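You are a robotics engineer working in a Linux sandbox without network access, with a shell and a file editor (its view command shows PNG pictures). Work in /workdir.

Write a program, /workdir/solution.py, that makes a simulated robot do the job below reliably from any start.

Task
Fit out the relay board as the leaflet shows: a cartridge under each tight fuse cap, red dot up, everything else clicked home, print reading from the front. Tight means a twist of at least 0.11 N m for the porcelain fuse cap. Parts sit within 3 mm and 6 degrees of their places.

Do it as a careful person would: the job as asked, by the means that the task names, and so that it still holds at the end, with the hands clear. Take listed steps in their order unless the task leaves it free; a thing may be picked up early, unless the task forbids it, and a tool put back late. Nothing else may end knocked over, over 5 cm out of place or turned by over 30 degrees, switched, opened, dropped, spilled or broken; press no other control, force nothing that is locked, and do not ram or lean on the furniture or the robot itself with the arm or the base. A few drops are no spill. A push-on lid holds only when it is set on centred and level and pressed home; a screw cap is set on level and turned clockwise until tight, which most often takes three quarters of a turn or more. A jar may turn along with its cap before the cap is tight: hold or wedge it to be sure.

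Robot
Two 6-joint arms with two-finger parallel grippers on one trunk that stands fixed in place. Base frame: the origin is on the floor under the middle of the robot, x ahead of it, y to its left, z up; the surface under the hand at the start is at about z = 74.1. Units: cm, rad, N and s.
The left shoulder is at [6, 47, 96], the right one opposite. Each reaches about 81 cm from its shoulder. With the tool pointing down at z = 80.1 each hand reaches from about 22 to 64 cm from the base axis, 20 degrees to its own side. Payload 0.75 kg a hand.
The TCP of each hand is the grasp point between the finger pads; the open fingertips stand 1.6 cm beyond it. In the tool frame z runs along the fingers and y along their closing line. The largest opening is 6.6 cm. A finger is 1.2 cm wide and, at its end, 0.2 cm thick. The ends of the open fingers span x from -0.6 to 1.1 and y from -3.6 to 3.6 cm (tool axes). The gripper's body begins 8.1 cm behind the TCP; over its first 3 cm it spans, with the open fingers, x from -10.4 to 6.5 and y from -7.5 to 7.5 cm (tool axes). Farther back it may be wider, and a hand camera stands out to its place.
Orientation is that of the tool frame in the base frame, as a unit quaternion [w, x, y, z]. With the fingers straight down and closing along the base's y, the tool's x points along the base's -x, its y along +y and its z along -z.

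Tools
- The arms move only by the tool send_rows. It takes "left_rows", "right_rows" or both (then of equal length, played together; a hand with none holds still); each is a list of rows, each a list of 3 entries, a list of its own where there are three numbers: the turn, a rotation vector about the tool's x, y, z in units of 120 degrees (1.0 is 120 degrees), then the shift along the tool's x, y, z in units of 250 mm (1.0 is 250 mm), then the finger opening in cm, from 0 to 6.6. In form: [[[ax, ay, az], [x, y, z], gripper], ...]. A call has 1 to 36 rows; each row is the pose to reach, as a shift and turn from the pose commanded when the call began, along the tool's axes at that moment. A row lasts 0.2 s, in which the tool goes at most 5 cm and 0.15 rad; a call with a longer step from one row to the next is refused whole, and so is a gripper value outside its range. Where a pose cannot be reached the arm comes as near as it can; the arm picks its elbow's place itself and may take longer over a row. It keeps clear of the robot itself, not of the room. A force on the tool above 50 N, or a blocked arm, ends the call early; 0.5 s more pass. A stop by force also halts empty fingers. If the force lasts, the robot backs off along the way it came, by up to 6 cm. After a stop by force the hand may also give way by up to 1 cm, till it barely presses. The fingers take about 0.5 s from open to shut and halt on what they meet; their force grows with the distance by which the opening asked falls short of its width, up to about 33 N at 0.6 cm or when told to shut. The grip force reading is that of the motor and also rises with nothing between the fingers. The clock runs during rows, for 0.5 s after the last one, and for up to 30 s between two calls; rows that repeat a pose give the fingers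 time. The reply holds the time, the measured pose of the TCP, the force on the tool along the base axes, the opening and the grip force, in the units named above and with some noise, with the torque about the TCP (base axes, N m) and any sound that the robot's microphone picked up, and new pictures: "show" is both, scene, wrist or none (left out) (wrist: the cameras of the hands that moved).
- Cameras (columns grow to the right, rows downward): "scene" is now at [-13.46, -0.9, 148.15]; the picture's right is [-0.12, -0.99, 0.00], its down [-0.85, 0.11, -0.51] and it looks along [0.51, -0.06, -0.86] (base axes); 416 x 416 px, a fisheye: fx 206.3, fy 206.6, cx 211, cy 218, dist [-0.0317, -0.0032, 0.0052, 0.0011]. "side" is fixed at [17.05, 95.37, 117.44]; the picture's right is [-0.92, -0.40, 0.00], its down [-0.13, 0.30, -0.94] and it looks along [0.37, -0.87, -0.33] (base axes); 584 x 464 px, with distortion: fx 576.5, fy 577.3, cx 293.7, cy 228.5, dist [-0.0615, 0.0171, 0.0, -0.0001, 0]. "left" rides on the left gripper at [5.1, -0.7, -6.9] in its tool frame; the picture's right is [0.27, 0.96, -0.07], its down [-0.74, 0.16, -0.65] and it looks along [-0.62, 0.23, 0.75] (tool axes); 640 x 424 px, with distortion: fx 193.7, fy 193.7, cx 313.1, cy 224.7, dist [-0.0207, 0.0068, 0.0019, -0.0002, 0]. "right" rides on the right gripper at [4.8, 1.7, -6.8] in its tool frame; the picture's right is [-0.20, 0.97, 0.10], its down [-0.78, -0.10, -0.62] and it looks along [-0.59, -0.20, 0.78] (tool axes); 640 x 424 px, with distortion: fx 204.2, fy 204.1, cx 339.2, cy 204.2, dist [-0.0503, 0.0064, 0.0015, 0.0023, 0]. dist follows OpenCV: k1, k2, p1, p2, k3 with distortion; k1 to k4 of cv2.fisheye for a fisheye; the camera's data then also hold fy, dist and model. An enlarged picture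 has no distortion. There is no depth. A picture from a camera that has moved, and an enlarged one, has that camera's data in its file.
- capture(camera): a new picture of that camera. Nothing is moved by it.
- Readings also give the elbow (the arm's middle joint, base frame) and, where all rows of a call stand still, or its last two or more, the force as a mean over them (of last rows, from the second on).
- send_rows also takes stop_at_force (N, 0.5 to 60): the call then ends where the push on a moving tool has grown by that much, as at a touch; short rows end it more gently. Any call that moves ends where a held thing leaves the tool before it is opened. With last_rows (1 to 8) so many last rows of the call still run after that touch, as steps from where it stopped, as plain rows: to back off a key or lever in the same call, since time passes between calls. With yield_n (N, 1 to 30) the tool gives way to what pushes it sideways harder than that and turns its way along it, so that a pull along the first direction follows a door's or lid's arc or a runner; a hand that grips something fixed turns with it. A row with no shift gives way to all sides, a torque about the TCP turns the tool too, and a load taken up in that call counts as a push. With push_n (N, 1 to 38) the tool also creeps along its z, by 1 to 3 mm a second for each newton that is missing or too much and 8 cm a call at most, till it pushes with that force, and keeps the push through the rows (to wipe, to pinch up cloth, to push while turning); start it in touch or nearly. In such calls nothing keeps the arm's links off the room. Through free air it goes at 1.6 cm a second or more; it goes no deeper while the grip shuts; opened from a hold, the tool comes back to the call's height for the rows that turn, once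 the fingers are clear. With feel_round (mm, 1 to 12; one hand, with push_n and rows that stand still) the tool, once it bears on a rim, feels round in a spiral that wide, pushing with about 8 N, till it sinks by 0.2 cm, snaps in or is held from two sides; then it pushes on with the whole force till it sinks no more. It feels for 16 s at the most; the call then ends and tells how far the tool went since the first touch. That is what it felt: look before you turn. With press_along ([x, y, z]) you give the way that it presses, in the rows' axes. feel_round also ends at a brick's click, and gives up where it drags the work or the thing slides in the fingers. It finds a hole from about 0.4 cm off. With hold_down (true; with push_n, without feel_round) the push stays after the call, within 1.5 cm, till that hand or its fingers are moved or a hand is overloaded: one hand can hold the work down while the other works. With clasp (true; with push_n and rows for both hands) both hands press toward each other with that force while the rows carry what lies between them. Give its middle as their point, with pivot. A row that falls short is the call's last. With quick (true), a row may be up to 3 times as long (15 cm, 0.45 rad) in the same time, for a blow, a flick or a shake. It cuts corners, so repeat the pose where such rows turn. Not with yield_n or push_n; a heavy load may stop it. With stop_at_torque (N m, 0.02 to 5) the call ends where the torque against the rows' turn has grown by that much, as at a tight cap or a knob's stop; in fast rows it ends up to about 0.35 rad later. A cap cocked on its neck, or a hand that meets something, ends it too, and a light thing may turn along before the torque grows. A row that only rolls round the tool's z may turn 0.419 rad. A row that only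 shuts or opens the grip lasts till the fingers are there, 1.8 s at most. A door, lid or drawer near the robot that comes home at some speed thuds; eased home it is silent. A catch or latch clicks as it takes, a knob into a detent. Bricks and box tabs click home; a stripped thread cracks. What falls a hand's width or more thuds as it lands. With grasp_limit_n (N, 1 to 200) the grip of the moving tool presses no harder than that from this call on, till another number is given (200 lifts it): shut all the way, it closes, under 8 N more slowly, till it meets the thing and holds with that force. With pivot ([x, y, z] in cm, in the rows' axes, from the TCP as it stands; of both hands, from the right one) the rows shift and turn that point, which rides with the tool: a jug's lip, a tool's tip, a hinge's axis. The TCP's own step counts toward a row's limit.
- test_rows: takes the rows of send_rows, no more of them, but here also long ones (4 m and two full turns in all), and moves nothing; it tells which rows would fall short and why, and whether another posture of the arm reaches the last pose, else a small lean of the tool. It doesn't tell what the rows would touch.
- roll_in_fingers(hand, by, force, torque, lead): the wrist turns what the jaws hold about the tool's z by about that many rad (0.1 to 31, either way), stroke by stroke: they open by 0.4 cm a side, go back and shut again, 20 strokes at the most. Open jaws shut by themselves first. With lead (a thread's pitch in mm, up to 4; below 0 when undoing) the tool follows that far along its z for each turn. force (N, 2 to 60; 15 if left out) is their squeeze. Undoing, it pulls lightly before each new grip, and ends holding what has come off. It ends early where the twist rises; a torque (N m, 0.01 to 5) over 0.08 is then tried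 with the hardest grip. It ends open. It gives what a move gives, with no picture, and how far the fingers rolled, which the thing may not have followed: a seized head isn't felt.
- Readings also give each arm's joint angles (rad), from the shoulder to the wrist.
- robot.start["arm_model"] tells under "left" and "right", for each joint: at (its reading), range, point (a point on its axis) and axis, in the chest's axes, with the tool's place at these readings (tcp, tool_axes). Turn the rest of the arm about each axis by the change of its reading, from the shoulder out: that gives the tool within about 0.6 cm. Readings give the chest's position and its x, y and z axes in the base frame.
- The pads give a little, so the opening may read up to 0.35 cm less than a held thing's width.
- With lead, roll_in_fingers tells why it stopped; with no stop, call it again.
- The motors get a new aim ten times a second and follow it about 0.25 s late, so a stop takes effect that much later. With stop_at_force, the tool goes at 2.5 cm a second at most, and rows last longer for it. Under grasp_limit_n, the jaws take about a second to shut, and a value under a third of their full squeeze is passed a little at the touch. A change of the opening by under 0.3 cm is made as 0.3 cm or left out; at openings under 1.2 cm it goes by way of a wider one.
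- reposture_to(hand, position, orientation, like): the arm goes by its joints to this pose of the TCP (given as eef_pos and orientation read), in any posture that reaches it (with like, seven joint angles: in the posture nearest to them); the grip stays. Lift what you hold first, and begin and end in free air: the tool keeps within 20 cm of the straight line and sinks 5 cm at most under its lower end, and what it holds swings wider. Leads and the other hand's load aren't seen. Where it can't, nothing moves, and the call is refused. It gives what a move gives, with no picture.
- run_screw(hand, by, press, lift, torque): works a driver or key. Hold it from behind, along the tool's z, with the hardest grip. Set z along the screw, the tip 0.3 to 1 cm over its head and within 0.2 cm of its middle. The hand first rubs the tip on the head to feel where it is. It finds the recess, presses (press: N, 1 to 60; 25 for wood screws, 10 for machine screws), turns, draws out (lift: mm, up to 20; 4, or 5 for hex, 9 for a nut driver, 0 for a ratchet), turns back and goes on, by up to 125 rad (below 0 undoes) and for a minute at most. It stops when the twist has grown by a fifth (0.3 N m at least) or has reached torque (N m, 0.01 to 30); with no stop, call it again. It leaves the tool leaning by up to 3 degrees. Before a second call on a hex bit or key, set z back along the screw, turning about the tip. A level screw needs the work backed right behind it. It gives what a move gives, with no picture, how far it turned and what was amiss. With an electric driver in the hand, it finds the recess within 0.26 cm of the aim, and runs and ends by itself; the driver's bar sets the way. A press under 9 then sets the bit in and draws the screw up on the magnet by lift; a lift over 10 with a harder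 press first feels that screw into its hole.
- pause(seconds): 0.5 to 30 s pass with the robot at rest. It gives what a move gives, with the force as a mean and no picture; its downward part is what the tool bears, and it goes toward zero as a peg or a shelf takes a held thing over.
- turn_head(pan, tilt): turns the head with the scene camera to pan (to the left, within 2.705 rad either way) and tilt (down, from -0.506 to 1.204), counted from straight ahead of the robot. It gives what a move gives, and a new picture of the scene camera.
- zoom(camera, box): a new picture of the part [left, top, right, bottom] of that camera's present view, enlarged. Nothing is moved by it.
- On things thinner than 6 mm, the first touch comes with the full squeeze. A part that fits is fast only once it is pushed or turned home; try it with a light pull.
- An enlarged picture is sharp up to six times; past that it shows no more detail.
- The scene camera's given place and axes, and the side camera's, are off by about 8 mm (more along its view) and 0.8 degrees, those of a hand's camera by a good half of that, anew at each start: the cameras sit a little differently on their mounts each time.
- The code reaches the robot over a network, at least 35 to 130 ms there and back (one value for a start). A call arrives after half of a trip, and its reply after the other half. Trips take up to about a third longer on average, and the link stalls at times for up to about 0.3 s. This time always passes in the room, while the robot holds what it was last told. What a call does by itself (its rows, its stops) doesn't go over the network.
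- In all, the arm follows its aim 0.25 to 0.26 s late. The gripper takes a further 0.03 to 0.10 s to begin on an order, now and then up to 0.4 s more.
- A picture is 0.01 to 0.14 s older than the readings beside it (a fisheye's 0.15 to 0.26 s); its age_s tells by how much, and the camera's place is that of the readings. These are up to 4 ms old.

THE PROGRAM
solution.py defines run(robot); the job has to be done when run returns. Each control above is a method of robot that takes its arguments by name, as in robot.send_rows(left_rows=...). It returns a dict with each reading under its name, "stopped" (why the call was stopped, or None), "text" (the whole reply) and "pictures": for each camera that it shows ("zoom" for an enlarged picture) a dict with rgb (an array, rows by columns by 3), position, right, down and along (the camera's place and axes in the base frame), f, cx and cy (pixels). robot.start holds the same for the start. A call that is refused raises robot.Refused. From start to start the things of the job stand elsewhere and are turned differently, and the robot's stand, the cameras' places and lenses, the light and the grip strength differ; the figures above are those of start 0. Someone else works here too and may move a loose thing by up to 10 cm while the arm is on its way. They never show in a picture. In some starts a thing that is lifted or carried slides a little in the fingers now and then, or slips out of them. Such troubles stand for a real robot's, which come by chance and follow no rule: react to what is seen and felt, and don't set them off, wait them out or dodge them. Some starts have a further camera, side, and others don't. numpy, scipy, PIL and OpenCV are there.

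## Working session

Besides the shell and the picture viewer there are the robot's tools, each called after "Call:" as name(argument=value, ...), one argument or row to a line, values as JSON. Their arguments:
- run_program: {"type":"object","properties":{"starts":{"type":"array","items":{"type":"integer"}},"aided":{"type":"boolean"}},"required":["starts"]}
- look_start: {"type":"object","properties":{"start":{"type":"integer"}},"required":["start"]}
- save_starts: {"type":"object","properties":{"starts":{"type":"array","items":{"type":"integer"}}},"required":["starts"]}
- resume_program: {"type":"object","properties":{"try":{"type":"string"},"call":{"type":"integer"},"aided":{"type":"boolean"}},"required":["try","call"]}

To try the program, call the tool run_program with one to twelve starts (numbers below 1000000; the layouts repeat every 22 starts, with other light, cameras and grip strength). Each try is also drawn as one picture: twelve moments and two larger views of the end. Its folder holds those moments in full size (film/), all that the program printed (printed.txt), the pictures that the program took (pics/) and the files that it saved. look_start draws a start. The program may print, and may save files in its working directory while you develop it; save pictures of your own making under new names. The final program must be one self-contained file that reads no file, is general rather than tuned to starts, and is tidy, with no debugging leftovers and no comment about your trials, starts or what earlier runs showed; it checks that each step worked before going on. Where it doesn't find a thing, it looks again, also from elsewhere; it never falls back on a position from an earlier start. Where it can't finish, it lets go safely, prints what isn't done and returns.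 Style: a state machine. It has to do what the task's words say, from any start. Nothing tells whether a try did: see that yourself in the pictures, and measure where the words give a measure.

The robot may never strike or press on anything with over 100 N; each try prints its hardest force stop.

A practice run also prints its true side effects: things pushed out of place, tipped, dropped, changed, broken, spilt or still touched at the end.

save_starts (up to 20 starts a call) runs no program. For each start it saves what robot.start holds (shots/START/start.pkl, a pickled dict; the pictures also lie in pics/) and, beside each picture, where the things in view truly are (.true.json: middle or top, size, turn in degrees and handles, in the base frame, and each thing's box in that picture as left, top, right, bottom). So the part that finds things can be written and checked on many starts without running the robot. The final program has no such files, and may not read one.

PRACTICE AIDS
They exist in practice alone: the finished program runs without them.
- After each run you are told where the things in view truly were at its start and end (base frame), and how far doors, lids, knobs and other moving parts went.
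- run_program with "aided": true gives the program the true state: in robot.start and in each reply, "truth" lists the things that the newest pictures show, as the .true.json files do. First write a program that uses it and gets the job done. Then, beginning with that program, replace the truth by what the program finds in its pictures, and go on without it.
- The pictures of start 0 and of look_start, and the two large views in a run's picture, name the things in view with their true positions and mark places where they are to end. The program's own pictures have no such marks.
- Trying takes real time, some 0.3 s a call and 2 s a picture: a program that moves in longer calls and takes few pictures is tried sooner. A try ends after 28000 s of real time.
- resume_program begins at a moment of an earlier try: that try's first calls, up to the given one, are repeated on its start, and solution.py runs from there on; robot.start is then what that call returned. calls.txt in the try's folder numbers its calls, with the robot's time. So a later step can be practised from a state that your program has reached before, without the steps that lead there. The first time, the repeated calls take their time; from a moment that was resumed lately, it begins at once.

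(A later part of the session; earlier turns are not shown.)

```bash
cd /workdir && cat src/d_vision.py
```

```text
# --------------------------------------------------------------------------- pictures

NEAR = 1.5
OPPONENT = np.array([[1 / 3, 1 / 3, 1 / 3], [1, -1, 0], [0.5, 0.5, -1]], np.float32)


class View:
    """A picture without distortion, and the pose of the camera that took it."""

    def __init__(self, rgb, focal, centre, camera):
        self.rgb, self.focal, self.centre, self.camera = rgb.astype(np.float32), focal, np.array(centre), camera
        self.size = np.array(rgb.shape[1::-1])

    @classmethod
    def of(cls, picture):
        centre = picture["cx"] - 0.5, picture["cy"] - 0.5
        return cls(np.asarray(picture["rgb"]), picture["f"], centre, camera_pose(picture))

    def project(self, points):
        return points[..., :2] / np.maximum(points[..., 2:], 1e-3) * self.focal + self.centre

    def pixels(self, points):
        return self.project(apply(inv(self.camera), points))

    def rays(self, pixels):
        flat = (np.asarray(pixels) - self.centre) / self.focal
        return np.concatenate([flat, np.ones_like(flat[..., :1])], -1)

    def onto(self, pixels, point, normal=(0, 0, 1)):
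        """Where the rays of these pixels meet a plane."""
        rays = self.rays(pixels) @ self.camera[:3, :3].T
        return self.camera[:3, 3] + rays * ((point - self.camera[:3, 3]) @ normal / (rays @ normal))[..., None]

    def towards(self, point, density, radius):
        """The picture of a camera turned to a point: `density` pixels a cm, `radius` cm around the point."""
        along = point - self.camera[:3, 3]
        right = unit(np.cross(self.camera[:3, 1], along))
        camera = self.camera.copy()
        camera[:3, :3] = np.stack([right, np.cross(unit(along), right), unit(along)], 1)
        half, focal = int(radius * density), density * norm(along)
        grid = np.stack(np.meshgrid(*[np.arange(-half, half + 1) / focal] * 2, 1.0), -1)[:, :, 0]
        smooth = cv2.GaussianBlur(self.rgb, (0, 0), np.clip(0.4 * self.focal / focal, 0.1, 4))
        return View(sample(smooth, self.pixels(apply(camera, grid))), focal, (half, half), camera)

    def inside(self, pixels, margin=0):
        return ((pixels >= margin) & (pixels <= self.size - 1 - margin)).all(-1)

    def reduced(self, factor):
        width, height = self.size // factor
        rgb = cv2.resize(self.rgb[:height * factor, :width * factor], (width, height), interpolation=cv2.INTER_AREA)
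        return View(rgb, self.focal / factor, (self.centre + 0.5) / factor - 0.5, self.camera)

    def mat_colour(self):
        pixels = self.rgb[::4, ::4].reshape(-1, 3)
        green = pixels[(pixels[:, 1] > 1.2 * pixels[:, 0]) & (pixels[:, 1] > 0.9 * pixels[:, 2]) & (pixels[:, 1] > 60)]
        return np.median(green, 0) if len(green) > 0.05 * len(pixels) else np.array(MAT, np.float32)


def camera_pose(picture):
    axes = np.stack([picture["right"], picture["down"], picture["along"]], 1)
    return pose(picture["position"], Rotation.from_matrix(axes).as_rotvec())


def sample(image, pixels):
    return cv2.remap(image, pixels.astype(np.float32), None, cv2.INTER_LINEAR, borderMode=cv2.BORDER_REPLICATE)


def clip_near(polygon):
    """The part of a polygon that lies in front of the camera."""
    kept = []
    for a, b in zip(polygon, np.roll(polygon, -1, 0)):
        if a[2] >= NEAR:
            kept.append(a)
        if (a[2] >= NEAR) != (b[2] >= NEAR):
            kept.append(a + (b - a) * (NEAR - a[2]) / (b[2] - a[2]))
    return np.array(kept)


class Drawing:
    """What a view should show of some shapes: colour, nearness (1 / depth) and the owner of each pixel."""

    def __init__(self, view, things):
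        width, height = view.size
        self.nearness = np.zeros((height, width), np.float32)
        faces = np.zeros((height, width), np.int32)
        palette, owners = [view.mat_colour[None]], [-1]
        across = ((np.arange(width) - view.centre[0]) / view.focal).astype(np.float32)
        down = ((np.arange(height) - view.centre[1]) / view.focal).astype(np.float32)[:, None]
        for owner, (shape, place) in enumerate(things):
            place = inv(view.camera) @ place
            points = apply(place, shape.points)
            normals = shape.normals @ place[:3, :3].T
            offsets = (normals * points[shape.anchors]).sum(1)
            pixels = view.project(points)
            low = np.minimum.reduceat(np.c_[pixels, points[:, 2]][shape.corners], shape.starts)
            high = np.maximum.reduceat(np.c_[pixels, points[:, 2]][shape.corners], shape.starts)
            shown = ((offsets < -1e-3) & (high[:, 2] > NEAR) & (high[:, :2] > 0).all(1)
                     & (low[:, :2] < view.size - 1).all(1))
            boxes = np.c_[np.clip(low[:, :2], 0, view.size), np.clip(high[:, :2] + 2, 0, view.size)].astype(int)
            for index in np.flatnonzero(shown):
                face = shape.faces[index]
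                outline = pixels[face] if low[index, 2] >= NEAR else view.project(clip_near(points[face]))
                x0, y0, x1, y1 = boxes[index].tolist()
                cover = np.zeros((y1 - y0, x1 - x0), np.uint8)
                cv2.fillConvexPoly(cover, ((outline - (x0, y0)) * 16).astype(np.int32), 1, shift=4)
                a, b, c = (normals[index] / offsets[index]).tolist()
                nearness = np.minimum(a * across[x0:x1] + (b * down[y0:y1] + c), 1 / max(float(low[index, 2]), NEAR))
                front = (nearness > self.nearness[y0:y1, x0:x1]) & cover.view(bool)
                np.copyto(self.nearness[y0:y1, x0:x1], nearness, where=front)
                faces[y0:y1, x0:x1][front] = len(owners) + index
            light = 0.58 + 0.42 * np.clip(normals @ view.camera[2, :3], -0.4, 1)
            palette.append(shape.colours * light[:, None])
            owners += [owner] * len(shape.faces)
        self.rgb = np.concatenate(palette).astype(np.float32)[faces]
        self.owner = np.array(owners)[faces]


# --------------------------------------------------------------------------- fitting shapes to pictures

class Clues:
    """Points of a shape, a direction in the picture for each, and where along it the picture may show them."""

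    def __init__(self, view, points, normals, found):
        self.view, self.points, self.normals, self.found = view, points, normals, found

    def misses(self, place):
        """Pixels from each point to its nearest candidate."""
        gaps = self.found - (self.view.pixels(apply(place, self.points)) * self.normals).sum(1)[:, None]
        return gaps[np.arange(len(gaps)), np.abs(gaps).argmin(1)]

    def slopes(self, place):
        """How the points move along their directions with a small change of the pose."""
        place = inv(self.view.camera) @ place
        seen = apply(place, self.points)
        pull = np.c_[self.normals, -(self.normals * seen[:, :2]).sum(1) / seen[:, 2]] * (self.view.focal / seen[:, 2:])
        pull = pull @ place[:3, :3]
        return np.c_[pull, np.cross(self.points, pull)]


class Outline:
    """Points on the visible edges of a shape, with the change of colour expected across each."""

    def __init__(self, view, shape, place, others=(), step=5.0):
        drawing = Drawing(view, [(shape, place), *others])
        place = inv(view.camera) @ place
        points = apply(place, shape.points)
        facing = ((shape.normals @ place[:3, :3].T) * points[shape.anchors]).sum(1) < 0
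        left, right = facing[shape.sides].T
        edges = np.flatnonzero((left != right) | (left & shape.marked))
        ends = points[shape.edges[edges]]
        length = norm(ends[:, 1] - ends[:, 0], axis=1) * view.focal / np.maximum(ends[:, :, 2].mean(1), 5.0)
        length = np.minimum(length, norm(np.diff(view.project(ends), axis=1)[:, 0], axis=1))
        total = np.r_[0, np.cumsum(length)]
        marks = np.arange(step / 2, total[-1], step)
        which = np.searchsorted(total, marks, side="right") - 1
        share = ((marks - total[which]) / length[which])[:, None]
        start, along = ends[which, 0], ends[which, 1] - ends[which, 0]
        spots = start + share * along
        pixels = view.project(spots)
        normals = unit(view.project(spots + 1e-3 * along) - pixels)[:, ::-1] * [1, -1]
        keep = np.flatnonzero(view.inside(pixels, 5) & (spots[:, 2] > NEAR))

        def beside(image, distance):
            column, row = np.rint(pixels[keep] + distance * normals[keep]).astype(int).T
            return image[row, column]

        nearness = 1 / spots[keep, 2] * (1 + 1.5 / view.focal)
        unhidden = np.minimum.reduce([beside(drawing.nearness, d) for d in (-1.2, 0, 1.2)]) <= nearness
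        foreign = cv2.dilate(np.where(drawing.owner > 0, drawing.nearness, 0), np.ones((7, 7)))
        contrast = (beside(drawing.rgb, 1.8) - beside(drawing.rgb, -1.8)) @ OPPONENT.T
        usable = unhidden & (beside(foreign, 0) < nearness) & (norm(contrast, axis=1) > 18)
        keep = keep[usable]
        self.view, self.contrast = view, contrast[usable]
        self.points, self.normals = apply(inv(place), spots[keep]), normals[keep]
        self.edge, self.share = edges[which[keep]], share[keep]

    def search(self, place, reach):
        """The three likeliest edges of the picture within `reach` pixels of each point."""
        if not len(self.points):
            return Clues(self.view, self.points, self.normals, np.zeros((0, 3)))
        pixels = self.view.pixels(apply(place, self.points))
        steps = np.arange(-reach - 2, reach + 3)
        lines = pixels[:, None] + steps[:, None] * self.normals[:, None]
        sideways = self.normals[:, None, ::-1] * [1, -1]
        profile = sum(sample(self.view.rgb, lines + k * sideways) for k in (-1.2, 0, 1.2)) @ OPPONENT.T / 3
        change = profile[:, 2:] - profile[:, :-2]
        strength = norm(change, axis=2)
        likeness = (unit(change) * unit(self.contrast)[:, None]).sum(2)[:, 1:-1]
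        before, here, after = strength[:, :-2], strength[:, 1:-1], strength[:, 2:]
        least = np.maximum(7, 0.12 * norm(self.contrast, axis=1))[:, None]
        merit = here * likeness * ((here >= before) & (here > after) & (here > least) & (likeness > 0.3))
        offset = steps[2:-2] + 0.5 * (after - before) / np.maximum(2 * here - before - after, 1e-3)
        best = np.argsort(-merit, axis=1)[:, :3]
        merit, offset = np.take_along_axis(merit, best, 1), np.take_along_axis(offset, best, 1)
        offset[merit <= 0.4 * merit[:, :1]] = 1e4
        return Clues(self.view, self.points, self.normals, offset + (pixels * self.normals).sum(1)[:, None])


def adjust(clues, place, guess, doubt, widths):
    """Robust least squares for a pose, held to `guess` by the covariance `doubt`."""
    belief = inv(doubt)
    for width in widths:
        misses = np.concatenate([c.misses(place) for c in clues])
        slopes = np.concatenate([c.slopes(place) for c in clues])
        weights = np.maximum(1 - (misses / (2.5 * width)) ** 2, 0) ** 2 / (2 * width) ** 2
        weighted = slopes.T * weights
        step = np.linalg.solve(weighted @ slopes + belief, weighted @ misses - belief @ to_vector(inv(guess) @ place))
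        place = place @ from_vector(step)
    return place


def match_patches(view, shape, place, guess, doubt, others, half, reach):
    """Brings a large shape near its pose by finding patches of its drawing in the picture."""
    drawing = Drawing(view, [(shape, place), *others])
    drawn, real = (cv2.GaussianBlur(image @ OPPONENT.T, (0, 0), 0.8) for image in (drawing.rgb, view.rgb))
    real = cv2.copyMakeBorder(real, *[reach] * 4, cv2.BORDER_REPLICATE)
    points, found = [], []
    for x, y in itertools.product(*(range(half, side - half, half) for side in view.size)):
        window = np.s_[y - half:y + half + 1, x - half:x + half + 1]
        if drawing.owner[y, x] or (drawing.owner[window] > 0).mean() > 0.25 or norm(drawn[window].std((0, 1))) < 18:
            continue
        area = real[y - half:y + half + 2 * reach + 1, x - half:x + half + 2 * reach + 1]
        _, score, _, at = cv2.minMaxLoc(cv2.matchTemplate(area, drawn[window], cv2.TM_CCOEFF_NORMED))
        if score > 0.5:
            points.append(view.rays((x, y)) / drawing.nearness[y, x])
            found.append((x + at[0] - reach, y + at[1] - reach))
    if len(points) < 6:
        return place
    clues = Clues(view, np.repeat(apply(inv(place) @ view.camera, points), 2, 0), np.tile(np.eye(2), (len(points), 1)),
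                  np.reshape(found, (-1, 1)))
    return adjust([clues], place, guess, doubt, np.geomspace(reach, 1.0, 12))


def likeness_map(view, shape, place, ignore=None):
    """How well the shape's drawing matches the picture when it is moved off the middle to each pixel."""
    extent = np.abs(view.pixels(apply(place, shape.points)) - view.centre).max(0)
    half = np.minimum(extent.astype(int) + 3, view.size // 2 - 1)
    size = 2 * half + 1
    fine = View(np.broadcast_to(view.mat_colour, (2 * size[1], 2 * size[0], 3)), 2 * view.focal, 2 * half + 0.5,
                view.camera)
    drawing = Drawing(fine, [(shape, place)])
    drawn = cv2.GaussianBlur(cv2.resize(drawing.rgb, size, interpolation=cv2.INTER_AREA), (0, 0), 0.6) @ OPPONENT.T
    body = cv2.resize((drawing.owner == 0).astype(np.float32), size, interpolation=cv2.INTER_AREA)
    weight = cv2.dilate(body, np.ones((5, 5)))
    weight /= weight.sum()
    drawn -= (drawn * weight[..., None]).sum((0, 1))
    valid = np.ones(view.rgb.shape[:2], np.float32) if ignore is None else 1 - ignore.astype(np.float32)
    real = (view.rgb - view.mat_colour) @ OPPONENT.T * valid[..., None]

    def mean(image, template=1.0):
        return cv2.filter2D(image, -1, weight * template, borderType=cv2.BORDER_CONSTANT)

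    seen = np.maximum(mean(valid), 1e-3)
    shared, real_spread, drawn_spread = 0, mean((real ** 2).sum(2)), mean(valid, (drawn ** 2).sum(2))
    for real_part, drawn_part in zip(cv2.split(real), cv2.split(drawn)):
        real_mean, drawn_mean = mean(real_part), mean(valid, drawn_part)
        shared += mean(real_part, drawn_part) - real_mean * drawn_mean / seen
        real_spread -= real_mean ** 2 / seen
        drawn_spread -= drawn_mean ** 2 / seen
    product = np.maximum(real_spread, 0.3 * drawn_spread) * drawn_spread
    return shared / np.sqrt(np.maximum(product, 1.0)) * np.minimum(seen / 0.6, 1)


def locate(view, shape, place, reach, yaws, others=(), density=8.0, most=1):
    """Searches `reach` cm around a pose, in its own x-y plane: (score, pose) of the best matches."""
    middle = apply(place, shape.middle)
    near = view.towards(middle, density, reach + shape.radius + 0.5)
    grid = np.stack(np.meshgrid(*map(np.arange, near.size)), -1)
    ignore = ~view.inside(view.pixels(apply(near.camera, near.rays(grid))))
    if len(others):
        ignore |= Drawing(near, others).nearness > density / near.focal
    maps = np.array([likeness_map(near, shape, place @ turn(z=yaw), ignore) for yaw in yaws])
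    moves = near.onto(grid, middle, place[:3, 2]) - middle
    scores = np.where(norm(moves, axis=2) <= reach, maps.max(0), -1)
    matches = []
    for _ in range(most):
        at = np.unravel_index(scores.argmax(), scores.shape)
        matches.append((float(scores[at]), shift(*moves[at]) @ place @ turn(z=yaws[maps[:, at[0], at[1]].argmax()])))
        scores[norm(moves - moves[at], axis=2) < 2.0] = -1
    return matches


def fit_edges(views, shape, place, guess, doubt, others=(), reaches=(10, 4)):
    """Fits a shape's edges to pictures from one viewpoint: its pose and the share of its edges that show."""
    for reach in reaches:
        outlines = [Outline(view, shape, place, others) for view in views]
        for near in (reach, max(reach // 2, 2)):
            clues = [outline.search(place, near) for outline in outlines]
            place = adjust(clues, place, guess, doubt, np.geomspace(near / 2, max(near / 6, 0.5), 5))
    misses = np.concatenate([c.misses(place) for c in clues])
    return place, (np.abs(misses) < 1.0).sum() / max(len(misses), 30)
```

```bash
cd /workdir && cat src/e_arm.py src/f_bench.py
```

```text
# --------------------------------------------------------------------------- an arm

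SHOULDER = np.array([6.0, 47.0, 96.0])
UPPER_ARM, UPPER_ARM_BEND, FOREARM, HAND = 30.585, 0.1959, 30.0, 19.97
STRETCH = 59.9
JOINT_AXES = (2, 1, 1, 2, 1, 2)
LINKS = [shift(), shift(UPPER_ARM * np.sin(UPPER_ARM_BEND), 0, UPPER_ARM * np.cos(UPPER_ARM_BEND)),
         shift(), shift(z=FOREARM), shift(), shift(z=HAND)]
JOINT_RANGE = np.array([[-1.7, -1.3, 0.2, -2.1, 0.3, -2.9], [1.7, 1.17, 2.9, 2.1, 2.1, 2.9]])
STIFFNESS = np.array([270.0, 270.0, 200.0, 110.0, 130.0, 20.0])  # N m a radian
# Friction leaves each joint this far from its aim, after it has turned up (first row) or down its scale.
PLAY = np.array([[-0.2, 0.05, -0.25, -0.2, -0.25, -0.3], [0.2, 1.15, 1.15, 0.2, 0.4, 0.3]]) * DEG
PLAY_WITH_REACH = np.outer([0.3, 1.2], [0, 1, 0, 0, 0, 0]) * DEG
OPEN = 6.6


class Setback(Exception):
    """A step did not work."""


def between(start, goal, share):
    """The pose part of the way from one pose to another."""
    return start @ from_vector(share * to_vector(inv(start) @ goal))


def rows_between(start, goal):
    """How many rows of the longest kind the way between two poses takes."""
    step = to_vector(inv(start) @ goal)
    return max(norm(step[:3]) / 4.5, norm(step[3:]) / 0.135)


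def zoom_box(picture, middle, half_height):
    """A box of the picture's own proportions, moved to lie inside it."""
    size = np.array(np.shape(picture["rgb"])[1::-1])
    half = size * np.clip(half_height / size[1], 1 / 12, 0.499)
    middle = np.clip(middle, half, size - half)
    return np.r_[middle - half, middle + half].tolist()


class Arm:
    """One arm. Its `joints` are the motors' readings; `offsets`, `lean` and `eye` turn them into true poses."""

    def __init__(self, robot, name):
        self.robot, self.name, self.side = robot, name, 1 if name == "left" else -1
        self.shoulder = SHOULDER * [1, self.side, 1]
        self.lens = robot.start["pictures"][name]
        self.offsets, self.lean, self.trim = np.zeros(6), np.eye(4), np.zeros((2, 6))
        self.opening, self.sounds = OPEN, ""
        self.read(robot.start)
        self.eye = self.told_eye = inv(self.tool) @ camera_pose(self.lens)
        self.lose_aim()

    def chain(self, angles):
        """The tool's pose at these angles, and a point on each joint's axis and its direction."""
        place, points, axes = pose(self.shoulder), [], []
        for angle, axis, link in zip(angles, JOINT_AXES, LINKS):
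            points.append(place[:3, 3])
            axes.append(place[:3, axis])
            place = place @ pose(turn=np.eye(3)[axis] * angle) @ link
        return place, np.array(points), np.array(axes)

    def forward(self, joints):
        return self.lean @ self.chain(joints + self.offsets)[0]

    def wrist(self, tool):
        """Where the wrist is, from the shoulder."""
        return apply(inv(self.lean) @ tool, (0, 0, -HAND)) - self.shoulder

    def backward(self, tool):
        """The joints for a pose of the tool, or None if it is out of reach."""
        x, y, z = self.wrist(tool)
        distance = norm((x, y, z))
        if not 15 < distance < STRETCH:
            return None
        bend = np.arccos((distance ** 2 - UPPER_ARM ** 2 - FOREARM ** 2) / (2 * UPPER_ARM * FOREARM))
        upper = np.arctan2(np.hypot(x, y), z) - np.arctan2(FOREARM * np.sin(bend), UPPER_ARM + FOREARM * np.cos(bend))
        wrist = turn(y=-upper - bend) @ turn(z=-np.arctan2(y, x)) @ inv(self.lean) @ tool
        joints = np.array([np.arctan2(y, x), upper - UPPER_ARM_BEND, bend + UPPER_ARM_BEND,
                           np.arctan2(wrist[1, 2], wrist[0, 2]), lean_of(wrist),
                           np.arctan2(wrist[2, 1], -wrist[2, 0])]) - self.offsets
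        return joints if ((joints > JOINT_RANGE[0]) & (joints < JOINT_RANGE[1])).all() else None

    def within_reach(self, tool, spare=0.02):
        """The pose, drawn towards the shoulder as far as the arm needs."""
        wrist = self.wrist(tool)
        return shift(*unit(wrist) * min(STRETCH - spare - norm(wrist), 0)) @ tool

    def jacobian(self, point):
        _, points, axes = self.chain(self.joints + self.offsets)
        return np.c_[np.cross(axes, point - points), axes].T

    def play(self, joints):
        return PLAY + PLAY_WITH_REACH * np.sin(joints[1] + UPPER_ARM_BEND) + self.trim

    @property
    def tool(self):
        return self.forward(self.joints)

    def read(self, reply):
        self.angles = list(reply[self.name + "_joint angles"])
        self.joints = np.delete(self.angles, 2) * np.where(np.equal(JOINT_AXES, 2), -self.side, 1)
        rounding = reply[self.name + "_eef_pos"] - self.chain(self.joints)[0][:3, 3]
        self.joints += np.linalg.pinv(self.jacobian(self.tool[:3, 3])[:3], 0.2) @ rounding
        self.width = reply[self.name + "_grip_width"]
        self.force = np.array(reply.get(self.name + "_mean force", reply[self.name + "_wrist_force"]))
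        self.torque = np.array(reply[self.name + "_torque"])

    def lose_aim(self):
        self.aim, self.aim_known = self.joints.copy(), False

    def find_aim(self):
        """Rows count from the commanded pose, which only this move in free air makes known."""
        aim = self.joints - self.play(self.joints).mean(0)
        place = self.chain(aim)[0]
        x, y, z, w = Rotation.from_matrix(place[:3, :3]).as_quat().tolist()
        self.read(self.robot.reposture_to(hand=self.name, position=place[:3, 3].tolist(), orientation=[w, x, y, z],
                                          like=self.angles))
        self.aim, self.aim_known = aim, True

    def send(self, aims, **options):
        """Commands these aims of the joints, one after the other."""
        steps = [self.aim]
        for aim in aims:
            count = int(rows_between(self.chain(steps[-1])[0], self.chain(aim)[0])) + 1
            steps += list(np.linspace(steps[-1], aim, count + 1)[1:])
        for batch in np.array_split(steps[1:], (len(steps) + 34) // 36):
            start = inv(self.chain(self.aim)[0])
            moves = [to_vector(start @ self.chain(aim)[0]) for aim in batch]
            rows = [[(move[3:] / (120 * DEG)).tolist(), (move[:3] / 25).tolist(), self.opening] for move in moves]
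            reply = self.robot.send_rows(**{self.name + "_rows": rows}, **options)
            self.read(reply)
            self.aim = batch[-1]
            self.sounds += reply["text"]
            if reply["stopped"]:
                self.lose_aim()
                raise Setback(reply["stopped"])

    def follow(self, path, speed=0.7, free=True):
        """Takes the joints along a path, aiming past it by their play; in free air that play is learnt."""
        path = np.array([self.joints, *path])
        tools = [self.forward(joints) for joints in path]
        marks = np.cumsum([0] + [rows_between(*pair) + 1e-6 for pair in zip(tools, tools[1:])])
        left = np.cumsum(np.minimum(0.04 * 2.0 ** np.minimum(np.arange(int(marks[-1] / speed) + 6), 6), speed))
        stations = marks[-1] - np.r_[left[left < marks[-1]][::-1], 0]
        points = np.stack([np.interp(stations, marks, column) for column in path.T], 1)
        aims, reached = [self.aim], self.joints
        for joints in points:
            rising, falling = joints > reached + 0.03 * DEG, joints < reached - 0.03 * DEG
            up, down = joints - self.play(joints)
            aims.append(np.where(rising, up, np.where(falling, down, aims[-1])))
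            reached = np.where(rising | falling, joints, reached)
        self.send(aims[1:])
        if free:
            pulled = np.abs(aims[-1] - [up, down]) < 0.04 * DEG
            lesson = np.clip(0.15 * (self.joints - reached), -0.05 * DEG, 0.05 * DEG)
            self.trim = np.clip(self.trim + pulled * lesson, -0.5 * DEG, 0.5 * DEG)

    def line(self, start, goal):
        """Joints along the straight way between two poses."""
        shares = np.linspace(0, 1, int(3 * rows_between(start, goal)) + 2)[1:]
        path = [self.backward(self.within_reach(between(start, goal, share))) for share in shares]
        if any(joints is None for joints in path):
            raise Setback("the way is out of reach")
        return path

    def move(self, goal, speed=0.3, free=True):
        self.follow(self.line(self.tool, goal), speed, free)

    def error(self, goal, tip):
        """The shift of a point of the tool, and the turn, that are still missing."""
        tool = self.tool
        return np.r_[apply(goal, tip) - apply(tool, tip), to_vector(goal @ inv(tool))[3:]]

    def settle(self, goal, tip=(0, 0, 0), tolerance=0.06, tries=7):
        """Works off what is left of the way. Shoulder and elbow stick and slip, so small steps go to the wrist."""
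        weights = 1 / np.r_[0.03, 0.03, 0.5, np.full(3, DEG)]
        ease = np.array([0.05, 0, 0, 1, 1, 1]) * DEG
        for _ in range(tries):
            error = self.error(goal, tip)
            if norm(error[:3]) > 0.45 or norm(error[3:]) > 1.6 * DEG:
                self.move(goal)
            elif norm(error[:2]) > tolerance:
                slopes = self.jacobian(apply(goal, tip)) * weights[:, None] * ease
                step = ease * np.linalg.solve(slopes.T @ slopes + np.eye(6), slopes.T @ (error * weights))
                self.follow([self.joints + step], free=False)
            else:
                break

    def grip(self, opening, **options):
        self.opening = float(np.clip(opening, 0, OPEN))
        self.send([self.aim] * 2, **options)

    def push(self, tool, tip, force):
        """Aims past a pose by as much as makes a point of the tool press down with this force."""
        torques = self.jacobian(apply(tool, tip))[2] * -force / 100
        joints = self.line(tool, tool)[-1]
        up, down = self.play(joints)
        aim = joints + torques / STIFFNESS - (up + down + (up - down) * np.tanh(2 * torques)) / 2
        self.send([*np.linspace(self.aim, aim, 4)[1:], aim, aim])

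    def look(self, point=None, radius=None):
        """The hand camera's picture: all of it, or `radius` cm around a point."""
        camera = self.tool @ self.eye
        middle, half = np.array([self.lens["cx"], self.lens["cy"]]), np.inf
        if point is not None:
            x, y, z = apply(inv(camera), point)
            density = self.lens["f"] / max(z, NEAR)
            middle, half = middle + np.array([x, y]) * density, radius * density
        view = View.of(self.robot.zoom(camera=self.name, box=zoom_box(self.lens, middle, half))["pictures"]["zoom"])
        view.camera = camera @ inv(self.chain(self.joints)[0] @ self.told_eye) @ view.camera
        return view

    def fingers(self):
        return fingers_shape(self.width), self.tool


# --------------------------------------------------------------------------- the bench

@dataclasses.dataclass(eq=False)
class Kind:
    """A kind of part. Heights are those of its foot over the board's plate."""
    name: str
    make: object
    seats: list
    entry: float  # where it meets its socket
    home: float  # where it ends
    holds: tuple  # heights on the part at which the pads may take it
    sides: int = 1  # in how many turns about its axis it is the same
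    shape: Shape = None

    @property
    def is_round(self):
        return self.sides > 4

    def yaws(self, step):
        return np.arange(0, 360 / self.sides, step) * DEG


def kit():
    """The kinds of parts in the leaflet's order."""
    return [
        Kind("fuse cartridge", cartridge_shape, FUSE_SEATS[::-1], 3.6, 1.0, (4.1,), 24),
        Kind("fuse cap", cap_shape, FUSE_SEATS[::-1], 6.0, 2.1, (3.0,), 24),
        Kind("contact block", contact_block_shape, [CONTACTOR_SEAT], 6.9, 6.2, (1.5, 2.1, 2.8)),
        Kind("timer", timer_shape, TIMER_SEATS, 2.1, 0.9, (4.0, 5.0)),
        Kind("blue relay", lambda: relay_shape(BLUE), RELAY_SEATS[::3], 2.5, 1.0, (3.0,)),
        Kind("orange relay", lambda: relay_shape(ORANGE), RELAY_SEATS[1:3], 2.5, 1.0, (3.0,)),
        Kind("duct cover", cover_shape, [(side * DUCT_LENGTH / 2, DUCT_Y) for side in (-1, 1)], 3.4, 2.0, (0.9,), 2),
        Kind("green terminal block", lambda: terminal_shape(4, GREEN), TERMINAL_SEATS[:1], 1.4, 0.3, (2.2,)),
        Kind("orange terminal block", lambda: terminal_shape(3, ORANGE), TERMINAL_SEATS[1:], 1.4, 0.3, (2.2,)),
    ]


@dataclasses.dataclass(eq=False)
class Part:
    kind: Kind
    place: np.ndarray
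    seat: tuple = None

    @property
    def thing(self):
        return self.kind.shape, self.place

    @property
    def middle(self):
        return apply(self.place, self.kind.shape.middle)


LIKELY = 1.1


def recognise(view, kind, place, reach, others):
    """Looks for a standing part near a pose, at any turn: the score (up to 2) and pose of the best match."""
    shape = kind.shape
    density = min(view.focal / norm((place - view.camera)[:3, 3]), 45 / shape.radius)
    _, place = locate(view, shape, place, reach, kind.yaws(min(20, 60 / shape.radius)), others, 0.6 * density)[0]
    matches = []
    for yaw in kind.yaws(90 if shape.radius < 6 else 180):
        guess = place @ turn(z=yaw)
        fit, share = fit_edges([view.towards(apply(guess, shape.middle), density, shape.radius + 1.5)], shape, guess,
                               guess, spread((0.5, 0.5, 0.01), (0.1, 0.1, 10)), others, (4, 2))
        matches.append((share + locate(view, shape, fit, 0.3, [0], others, density)[0][0], fit))
    return max(matches, key=lambda match: match[0])


class Obstacles:
    """The table and some things' blocks."""

    def __init__(self, things, table):
        solids = np.concatenate([shape.solids for shape, _ in things])
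        places = np.array([place @ pose(solid[:3]) for shape, place in things for solid in shape.solids])
        self.table, self.axes, self.middles = table, places[:, :3, :3], places[:, None, :3, 3]
        self.halves, self.radii = solids[:, None, 3:6], solids[:, None, 6]

    def distances(self, points, which=np.s_[:]):
        gaps = np.abs((points - self.middles[which]) @ self.axes[which]) - self.halves[which]
        x, y = gaps[..., 0] + self.radii[which], gaps[..., 1] + self.radii[which]
        return outside(outside(x, y) - self.radii[which], gaps[..., 2])

    def clearance(self, points, enough=3.0):
        """The least distance from any of the points to anything, up to `enough`."""
        middle = points.mean(0, keepdims=True)
        near = self.distances(middle)[:, 0] < norm(points - middle, axis=1).max() + enough
        return min(self.distances(points, near).min(initial=enough), points[:, 2].min() - self.table)


def outside(a, b):
    """The distance to a corner's region, from the distances to its two sides; below 0 inside it."""
    return np.where((a > 0) & (b > 0), np.sqrt(a * a + b * b), np.maximum(a, b))


class Bench:
    """What is known of the board and the parts."""

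    def __init__(self):
        self.kinds, self.parts, self.board_sightings, self.finger_sightings = kit(), [], [], []
        self.board = pose((51, 5, 75.3), (0, 0, -np.pi / 2))
        self.resize(1.0)

    def resize(self, scale):
        self.scale, self.board_shape = scale, board_shape().finish(scale)
        for kind in self.kinds:
            kind.shape = kind.make().finish(scale)

    @property
    def table(self):
        return self.board[2, 3] - PLATE_HEIGHT * self.scale

    def on_board(self, seat, height):
        return self.board @ shift(*np.r_[seat, height] * self.scale)

    def off_board(self, point):
        """How far a point lies outside the board's plate."""
        return (np.abs(apply(inv(self.board), point))[..., :2] - np.multiply(PLATE_SIZE, self.scale / 2)).max(-1)

    def things(self, without=None):
        return [part.thing for part in self.parts if part is not without]

    def find_board(self, view):
        """Searches a wide picture of the bench for the board; says whether it is there."""
        outward = self.board[:3, 3] - view.camera[:3, 3]
        matches = [locate(view, self.board_shape, shift(*outward * farther) @ self.board, 18,
                          np.arange(-16, 17, 4) * DEG, density=2)[0] for farther in (-0.06, 0, 0.06)]
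        guess, doubt = max(matches, key=lambda match: match[0])[1], spread(4, (1, 1, 5))
        place = match_patches(view, self.board_shape, guess, guess, doubt, (), 14, 12)
        place, share = fit_edges([view], self.board_shape, place, guess, doubt, reaches=(4, 2))
        if share < 0.4:
            return False
        outward = place[:3, 3] - view.camera[:3, 3]
        nearer = (self.board[2, 3] - view.camera[2, 3]) / outward[2]
        self.board = pose(view.camera[:3, 3] + nearer * outward, (0, 0, yaw_of(place)))
        self.resize(self.scale * nearer)
        return True

    def sight_fingers(self, arm):
        """Measures where a hand camera really sits, by the fingers that it shows."""
        view, (shape, tool) = arm.look(arm.tool[:3, 3], 5), arm.fingers()
        doubt = spread((0.4, 0.4, 0.7), 0.3, arm.eye)
        place, share = max((fit_edges([view], shape, shift(*view.camera[:3, 2] * farther) @ tool, tool, doubt,
                                      reaches=(30, 20, 10, 4)) for farther in (-1, 0, 1)), key=lambda fit: fit[1])
        if share > 0.35:
            self.finger_sightings.append((arm, apply(inv(tool @ arm.eye) @ place, PAD)))
            arm.eye = shift(*(PAD - apply(inv(tool) @ place, PAD))) @ arm.eye
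        return share > 0.35

    def sight_board(self, arm):
        """Measures the board with a hand camera, and with it the errors of that arm."""
        view, shape, place, others = arm.look(), self.board_shape, self.board, [arm.fingers()]
        doubt = spread(1.5, 4, inv(place) @ view.camera)
        for half, reach in ((14, 20), (10, 6)):
            place = match_patches(view.reduced(2), shape, place, self.board, doubt, others, half, reach)
        place, share = fit_edges([view], shape, place, self.board, doubt, others, (6, 3))
        if share > 0.45:
            seen = inv(arm.tool @ arm.eye) @ place
            seen[:3, 3] /= self.scale
            self.board_sightings.append((arm, arm.joints, seen))
            self.calibrate()
        return share > 0.45

    def calibrate(self):
        """Fits the board's pose and size, and each arm's joint offsets, camera mount and lean, to all sightings."""
        arms = list(dict.fromkeys(arm for arm, _, _ in self.board_sightings))
        usual = np.r_[np.array([0.4, 0.4, 0.4, 3, 3, 3]) * DEG, 0.35, 0.35, 0.6, np.full(5, 0.4 * DEG)]
        former = np.r_[self.board[:3, 3], yaw_of(self.board), self.scale]

        def softened(miss):
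            return miss / (1 + miss @ miss / 12) ** 0.25

        def misfit(values):
            self.board = pose(values[:3], (0, 0, values[3]))
            misses = [(values[:5] - former) / (2, 2, 0.7, 2 * DEG, 0.03)]
            for arm, errors in zip(arms, values[5:].reshape(len(arms), -1)):
                arm.offsets, arm.eye = errors[:6], arm.told_eye @ from_vector(errors[6:12])
                arm.lean = pose(arm.shoulder, (*errors[12:], 0)) @ pose(-arm.shoulder)
                misses.append(errors / usual)
            for arm, joints, seen in self.board_sightings:
                expected = inv(arm.forward(joints) @ arm.eye) @ self.board
                expected[:3, 3] /= values[4]
                misses.append(softened(to_vector(seen @ inv(expected)) / np.repeat([0.04, 0.12 * DEG], 3)))
            misses += [softened((apply(arm.eye, seen) - PAD) / 0.03) for arm, seen in self.finger_sightings]
            return np.concatenate(misses)

        start = [np.r_[arm.offsets, to_vector(inv(arm.told_eye) @ arm.eye), to_vector(arm.lean)[3:5]] for arm in arms]
        values = least_squares(misfit, np.concatenate([former, *start]), x_scale="jac", max_nfev=12).x
        misfit(values)
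        self.resize(values[4])

    def find_parts(self, views, kind):
        """Searches the mat for the parts of one kind that are not accounted for."""
        def nearest(point):
            return min(views, key=lambda view: np.abs(view.pixels(point) / view.size - 0.5).max())

        def is_free(place):
            core = apply(place, kind.shape.middle + (kind.shape.points - kind.shape.middle) * 0.5)
            return self.obstacles().clearance(core) > 0

        slender = kind.shape.radius > 6
        matches = []
        for x, y in itertools.product(np.arange(27, 80, 14), np.arange(-33, 55, 14)):
            cell = pose((x, y, self.table))
            if self.off_board(cell[:3, 3]) > -7:
                matches += locate(nearest(cell[:3, 3]), kind.shape, cell, 10, kind.yaws(12 if slender else 45),
                                  self.things(), density=2.5 if slender else 4.5, most=4)
        places = []
        for _, place in sorted(matches, key=lambda match: -match[0]):
            if len(places) < 10 and is_free(place) and all(norm((place - other)[:3, 3]) > 2.5 for other in places):
                places.append(place)
        found = [recognise(nearest(place[:3, 3]), kind, place, 2, self.things()) for place in places]
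        for score, place in sorted(found, key=lambda match: -match[0]):
            if score > LIKELY and self.missing(kind) and is_free(place):
                self.parts.append(Part(kind, place))
        return found

    def missing(self, kind):
        return len(kind.seats) - sum(part.kind is kind for part in self.parts)

    def obstacles(self, without=None):
        leaflet = (LEAFLET, self.board @ shift(y=17) @ turn(x=-20 * DEG))
        return Obstacles([(self.board_shape, self.board), leaflet, *self.things(without)], self.table)

    def anchor(self, views):
        """Corrects the given pose of pictures from one viewpoint by where they show the board."""
        central = min(views, key=lambda view: norm(view.pixels(self.board[:3, 3]) - view.size / 2))
        doubt = spread(1.5, 1.2, inv(self.board) @ central.camera)
        place = match_patches(central.reduced(2), self.board_shape, self.board, self.board, doubt, self.things(), 14, 24)
        place = match_patches(central, self.board_shape, place, self.board, doubt, self.things(), 14, 8)
        place, _ = fit_edges(views, self.board_shape, place, self.board, doubt, self.things(), (4, 2))
        for view in views:
            view.camera = self.board @ inv(place) @ view.camera
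```

```bash
cd /workdir && cat dev/lib.py dev/build.py tmp/s2.py tmp/x1.py tmp/x3.py tmp/mont.py; ls runs
```

```text
import os;os.environ['OPENBLAS_NUM_THREADS']='1'
"""dev loader: builds the sources with tunable numbers"""
import re,glob,sys,types,numpy as np,json,cv2,pickle,time,os
PAT=re.compile(r'(?<![\w])_\((-?[\d.]+)\)')
def source(upto='z'):
    return ''.join(open(f).read() for f in sorted(glob.glob('/workdir/src/*.py')) if os.path.basename(f)[0]<=upto)
def plain(src): return PAT.sub(r'\1',src)
def module(upto='z'):
    m=types.ModuleType('S');sys.modules['S']=m;src=plain(source(upto));open('/workdir/tmp/_S.py','w').write(src)
    exec(compile(src,'/workdir/tmp/_S.py','exec'),m.__dict__);return m
class Tun:
    def __init__(s,S):
        s.S=S;s.text=open('/workdir/src/c_models.py').read()
        ms=list(PAT.finditer(s.text));s.v=np.array([float(m.group(1)) for m in ms])
        s.line=[s.text[:m.start()].count('\n')+1 for m in ms]
        k=iter(range(9999));s.code=compile(PAT.sub(lambda m:'_V[%d]'%next(k),s.text),'models','exec')
    def make(s,expr,v=None,scale=1.):
        g=dict(s.S.__dict__);g['_V']=s.v if v is None else v;exec(s.code,g);return eval(expr,g).finish(scale)
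    def jac(s,expr):
        p0=s.make(expr).points;J={}
        for i in range(len(s.v)):
            v=s.v.copy();v[i]+=1e-3
            g=dict(s.S.__dict__);g['_V']=v;exec(s.code,g);d=(np.array(eval(expr,g).points)-p0)/1e-3
            if abs(d).max()>1e-6:J[i]=d
        return J
    def save(s):
        k=iter(range(9999));open('/workdir/src/c_models.py','w').write(PAT.sub(lambda m:'_(%s)'%(round(float(s.v[next(k)]),3)+0.0),s.text))
def load(f):
    c=json.load(open(f[:-4]+'.json'))
    c={k:(np.array(v) if isinstance(v,list) else v) for k,v in c.items()}
    c['rgb']=cv2.imread(f)[...,::-1].copy();c['file']=f
    return c
def groups(run,S):
    """views grouped by camera pose"""
    G=[]
    for f in sorted(glob.glob(f'/workdir/runs/{run}/pics/*.png'),key=lambda f:int(os.path.basename(f).split('_')[0])):
        c=load(f)
        if c.get('model')=='fisheye': continue
        if c.get('model')=='radial':
            K=np.array([[c['f'],0,c['cx']-.5],[0,c['fy'],c['cy']-.5],[0,0,1]]);I=K.copy();I[1,1]=c['f']
            c['rgb']=cv2.remap(c['rgb'],*cv2.initUndistortRectifyMap(K,c['dist'].astype(float),None,I,c['rgb'].shape[1::-1],cv2.CV_32FC1),cv2.INTER_CUBIC,borderMode=cv2.BORDER_REPLICATE)
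        v=S.View.of(c);v.given=v.camera.copy();v.name=run[:3]+'/'+os.path.basename(f)[:-4]
        for g in G[::-1][:1]+[g for g in G if 'side' in g[0].name]:
            if 'zoom' in f and np.linalg.norm(g[0].given[:3,3]-v.given[:3,3])<0.3: g.append(v);break
        else: G.append([v])
    return G
def overlay(S,view,things,k=1,others=()):
    im=cv2.resize(view.rgb.clip(0,255).astype(np.uint8),None,fx=k,fy=k,interpolation=cv2.INTER_CUBIC)
    for shape,T in things:
        o=S.Outline(view,shape,T,others,step=3./min(k,1.5));m=o.search(T,3).misses(T)
        for p,e in zip(view.pixels(S.apply(T,o.points)),m):
            cv2.circle(im,tuple((((p+.5)*k-.5)*16).astype(int).tolist()),10,(0,255,0) if abs(e)<1 else (255,0,0),-1,cv2.LINE_AA,4)
    cv2.putText(im,getattr(view,'name',''),(2,12),0,0.45,(255,255,0),1)
    return im
def mont(ims,cols,out='/workdir/tmp/m.png'):
    h=max(i.shape[0] for i in ims);w=max(i.shape[1] for i in ims)
    M=np.zeros((h*((len(ims)+cols-1)//cols),w*cols,3),np.uint8)
    for k,i in enumerate(ims): M[k//cols*h:k//cols*h+i.shape[0],k%cols*w:k%cols*w+i.shape[1]]=np.clip(i,0,255)
    cv2.imwrite(out,M[...,::-1])
np.set_printoptions(precision=2,suppress=True,linewidth=170)
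AB={'auxiliary contact block':'aux','blue plug-in relay':'B','orange plug-in relay':'O','duct cover':'duct','fuse cartridge':'ca','green terminal block':'gT','orange terminal block':'oT','plug-in timer':'T','porcelain fuse cap':'cap'}
def truth0(s):
    th={}
    for f in glob.glob(f'/workdir/shots/{s}/pics/*.true.json'):
        for t in json.load(open(f))['things']: th[(t['name'],tuple(t['centre']))]=t
    return list(th.values())
"""build.py [extra files...] : sources (+ dev layers) -> solution.py"""
import sys;sys.path.insert(0,'/workdir/dev')
from lib import *
open('/workdir/solution.py','w').write(plain(source())+''.join('\n\n'+open(f).read() for f in sys.argv[1:]))
compile(open('/workdir/solution.py').read(),'solution.py','exec')
import sys;sys.path.insert(0,'dev')
from lib import *
S=module('f');from S import *
ims=[]
for s in map(int,sys.argv[1:]):
    vs=[v for g in groups(f'005_start{s}',S) for v in g if 'zoom' in v.name][1:]
    tr=truth0(s);zt=tr[0]['foot_top_z'][0];b=Bench();b.board[2,3]=zt+1.2;t=time.time();b.find_board(vs[2]);b.anchor(vs);out=[]
    for k in b.kinds:
        f=sorted(b.find_parts(vs,k),key=lambda m:-m[0]);mine=[p for p in b.parts if p.kind is k];o=''
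        for sc,P in f[:len(k.seats)+1]:
            tt=min(tr,key=lambda t:norm(t['centre'][:2]-P[:2,3]));d=norm(tt['centre'][:2]-P[:2,3]);e=wrap(yaw_of(P)-tt['yaw']*DEG)/DEG
            o+=' %.2f'%sc+('*' if any(p.place is P for p in mine) else '')+((AB[tt['name']]+('(%d)'%e if abs(e)>8 and k.sides==1 else '')) if d<3 else '?')
        out.append(o)
    print(s,'%.0fs'%(time.time()-t),' |'.join(out))
    X,Y=np.meshgrid(np.arange(-50,45,.15),np.arange(30,5,-.15));P=apply(b.board,np.stack([X,Y,0*X-1.2],-1));im=np.zeros(P.shape,np.uint8)
    for v in vs: px=v.pixels(P);m=v.inside(px);im[m]=sample(v.rgb,px)[m]
    im[(abs(Y-17)<.08)&(abs(X)<19)]=(255,0,0);ims.append(im)
mont(ims,2)
import pickle,time
np.set_printoptions(precision=2,suppress=True,linewidth=170)
def hand_pose(point,yaw,tilt=0): return pose(point,(0,0,yaw*DEG))@turn(y=np.pi-tilt*DEG)
def scene_view(robot,pic,point,radius):
    x,y,z=apply(inv(camera_pose(pic)),point);off=unit(np.array([x,y]))*np.arctan2(np.hypot(x,y),z)*pic['f']
    return View.of(robot.zoom(camera='scene',box=zoom_box(pic,off+[pic['cx'],pic['cy']],radius*pic['f']/norm((x,y,z))))['pictures']['zoom'])
def run(robot):
    arms=[Arm(robot,n) for n in ('left','right')];b=Bench();out={}
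    def park(a): a.follow([a.backward(hand_pose((28,60*a.side,106),25*a.side))])
    for a in arms: a.find_aim();a.move(shift(z=102-a.tool[2,3])@a.tool);park(a)
    pic=robot.turn_head(pan=0.1,tilt=0.85)['pictures']['scene']
    print(b.find_board(scene_view(robot,pic,b.board[:3,3],25)),to_vector(b.board),b.scale)
    V=[]
    for a in arms:
        ok=[]
        for x,y,z,yaw,tilt in ((8,-14,16,0,10),(-2,-10,13,50,20),(16,0,12,85,10),(4,0,13,30,30),(8,-16,12,-35,0),(2,-12,13,0,45)):
            T=a.within_reach(b.board@hand_pose((-x*a.side,y,z),90-yaw*a.side,tilt));a.follow([a.backward(T)]);e=a.error(T,(0,0,3))
            t=time.process_time();ok.append((b.sight_board(a),round(time.process_time()-t,1),round(norm(e[:3]),2)))
        print(ok);print(a.name,a.offsets/DEG,a.eye[:3,3],to_vector(inv(a.told_eye)@a.eye)*[1,1,1,57,57,57],to_vector(b.board),round(b.scale,4),round(b.table,2))
        rng=np.random.default_rng(0);f=a.follow;E=[]
        for k in range(4):
            T=a.within_reach(b.board@hand_pose((-rng.uniform(0,13)*a.side,rng.uniform(-10,8),13),90-rng.uniform(0,60)*a.side,rng.uniform(10,30)))
            a.follow([a.backward(T)]);e=[]
            for T in (T,shift(z=-1)@T,shift(z=-2)@T):
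                a.move(T);e.append('|')
                for i in range(4):
                    x=a.error(T,(0,0,3));e.append('%.1f/%.1f'%(norm(x[:2])*10,x[2]*10));j=a.joints;a.settle(T,(0,0,3),tries=1)
                    if a.joints is j: break
            print(' '.join(e))
        a.grip(2.5);v=a.look(a.tool[:3,3],4);V.append((v.rgb,v.focal,v.centre,inv(a.tool)@v.camera,a.width));a.grip(OPEN)
        park(a)
    print('res',[np.round(norm(to_vector(pose(s[:3,3]*b.scale,to_vector(s)[3:])@inv(b.board)@a.forward(j)@a.eye).reshape(2,3),axis=1)*[10,57],1).tolist() for a,j,s in b.sightings])
    tiles=[scene_view(robot,pic,(x,y,b.table),10) for x in (62,36) for y in (42,24,6,-12,-30)]
    pickle.dump(dict(V=V,board=b.board,scale=b.scale,tiles=[(v.rgb.astype(np.uint8),v.focal,v.centre,v.camera) for v in tiles]),open('out.pkl','wb'))
import pickle,time
def hand_pose(point,yaw,tilt=0): return pose(point,(0,0,yaw*DEG))@turn(y=np.pi-tilt*DEG)
def run(robot):
    arms=[Arm(robot,n) for n in ('left','right')];L=[]
    def park(a): a.follow([a.backward(hand_pose((28,60*a.side,106),25*a.side))])
    for a in arms: a.find_aim();a.move(shift(z=102-a.tool[2,3])@a.tool)
    park(arms[1]);a=arms[0]
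    a.follow([a.backward(a.within_reach(hand_pose((64,8,88),-30,20)))])
    c=a.joints-a.play(a.joints).mean(0);e=np.eye(6)*DEG
    def rep(aim):
        place=a.chain(aim)[0];x,y,z,w=Rotation.from_matrix(place[:3,:3]).as_quat().tolist()
        a.read(robot.reposture_to(hand=a.name,position=place[:3,3].tolist(),orientation=[w,x,y,z],like=a.angles));a.aim=aim
    def log(): L.append((a.aim-c,a.joints-c))
    D=[0,.15,.3,.45,.6,0,-.15,-.3,-.45,-.6,0,.1,.1,-.1,-.1,.5,-.5,.5,-.5,0]
    for d in D: a.send([c]);log()
    for d in D: a.send([c+e[0]*d*.02]);log()
    for d in D: a.send([c+e[0]*d]);log()
    for d in D: a.send([c+e[0]*d]*5);log()
    for d in D: rep(c+e[0]*d);log()
    for d in D: a.send([c+e[5]*d]);log()
    for d in D: a.send([c+e[4]*d]);log()
    pickle.dump(dict(L=L),open('out.pkl','wb'))
import cv2,sys,numpy as np
# mont.py out cols scale files...
out,cols,sc=sys.argv[1],int(sys.argv[2]),float(sys.argv[3])
ims=[cv2.imread(f) for f in sys.argv[4:]]
ims=[cv2.resize(i,None,fx=sc,fy=sc,interpolation=cv2.INTER_CUBIC if sc>1 else cv2.INTER_AREA) for i in ims]
h=max(i.shape[0] for i in ims);w=max(i.shape[1] for i in ims)
M=np.zeros((h*((len(ims)+cols-1)//cols),w*cols,3),np.uint8)
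for k,(i,f) in enumerate(zip(ims,sys.argv[4:])):
    cv2.putText(i,f.split('/')[-1][:-4],(2,12),0,0.45,(0,255,255),1)
    M[k//cols*h:k//cols*h+i.shape[0],k%cols*w:k%cols*w+i.shape[1]]=i
cv2.imwrite(out,M)
002_start0
004_start0
005_start0
005_start1
005_start10
005_start2
005_start3
005_start4
005_start5
005_start6
005_start7
005_start8
005_start9
006_start0
007_start0
008_start0
009_start0
009_start1
010_start0
010_start3
010_start5
011_start3
012_start3
```

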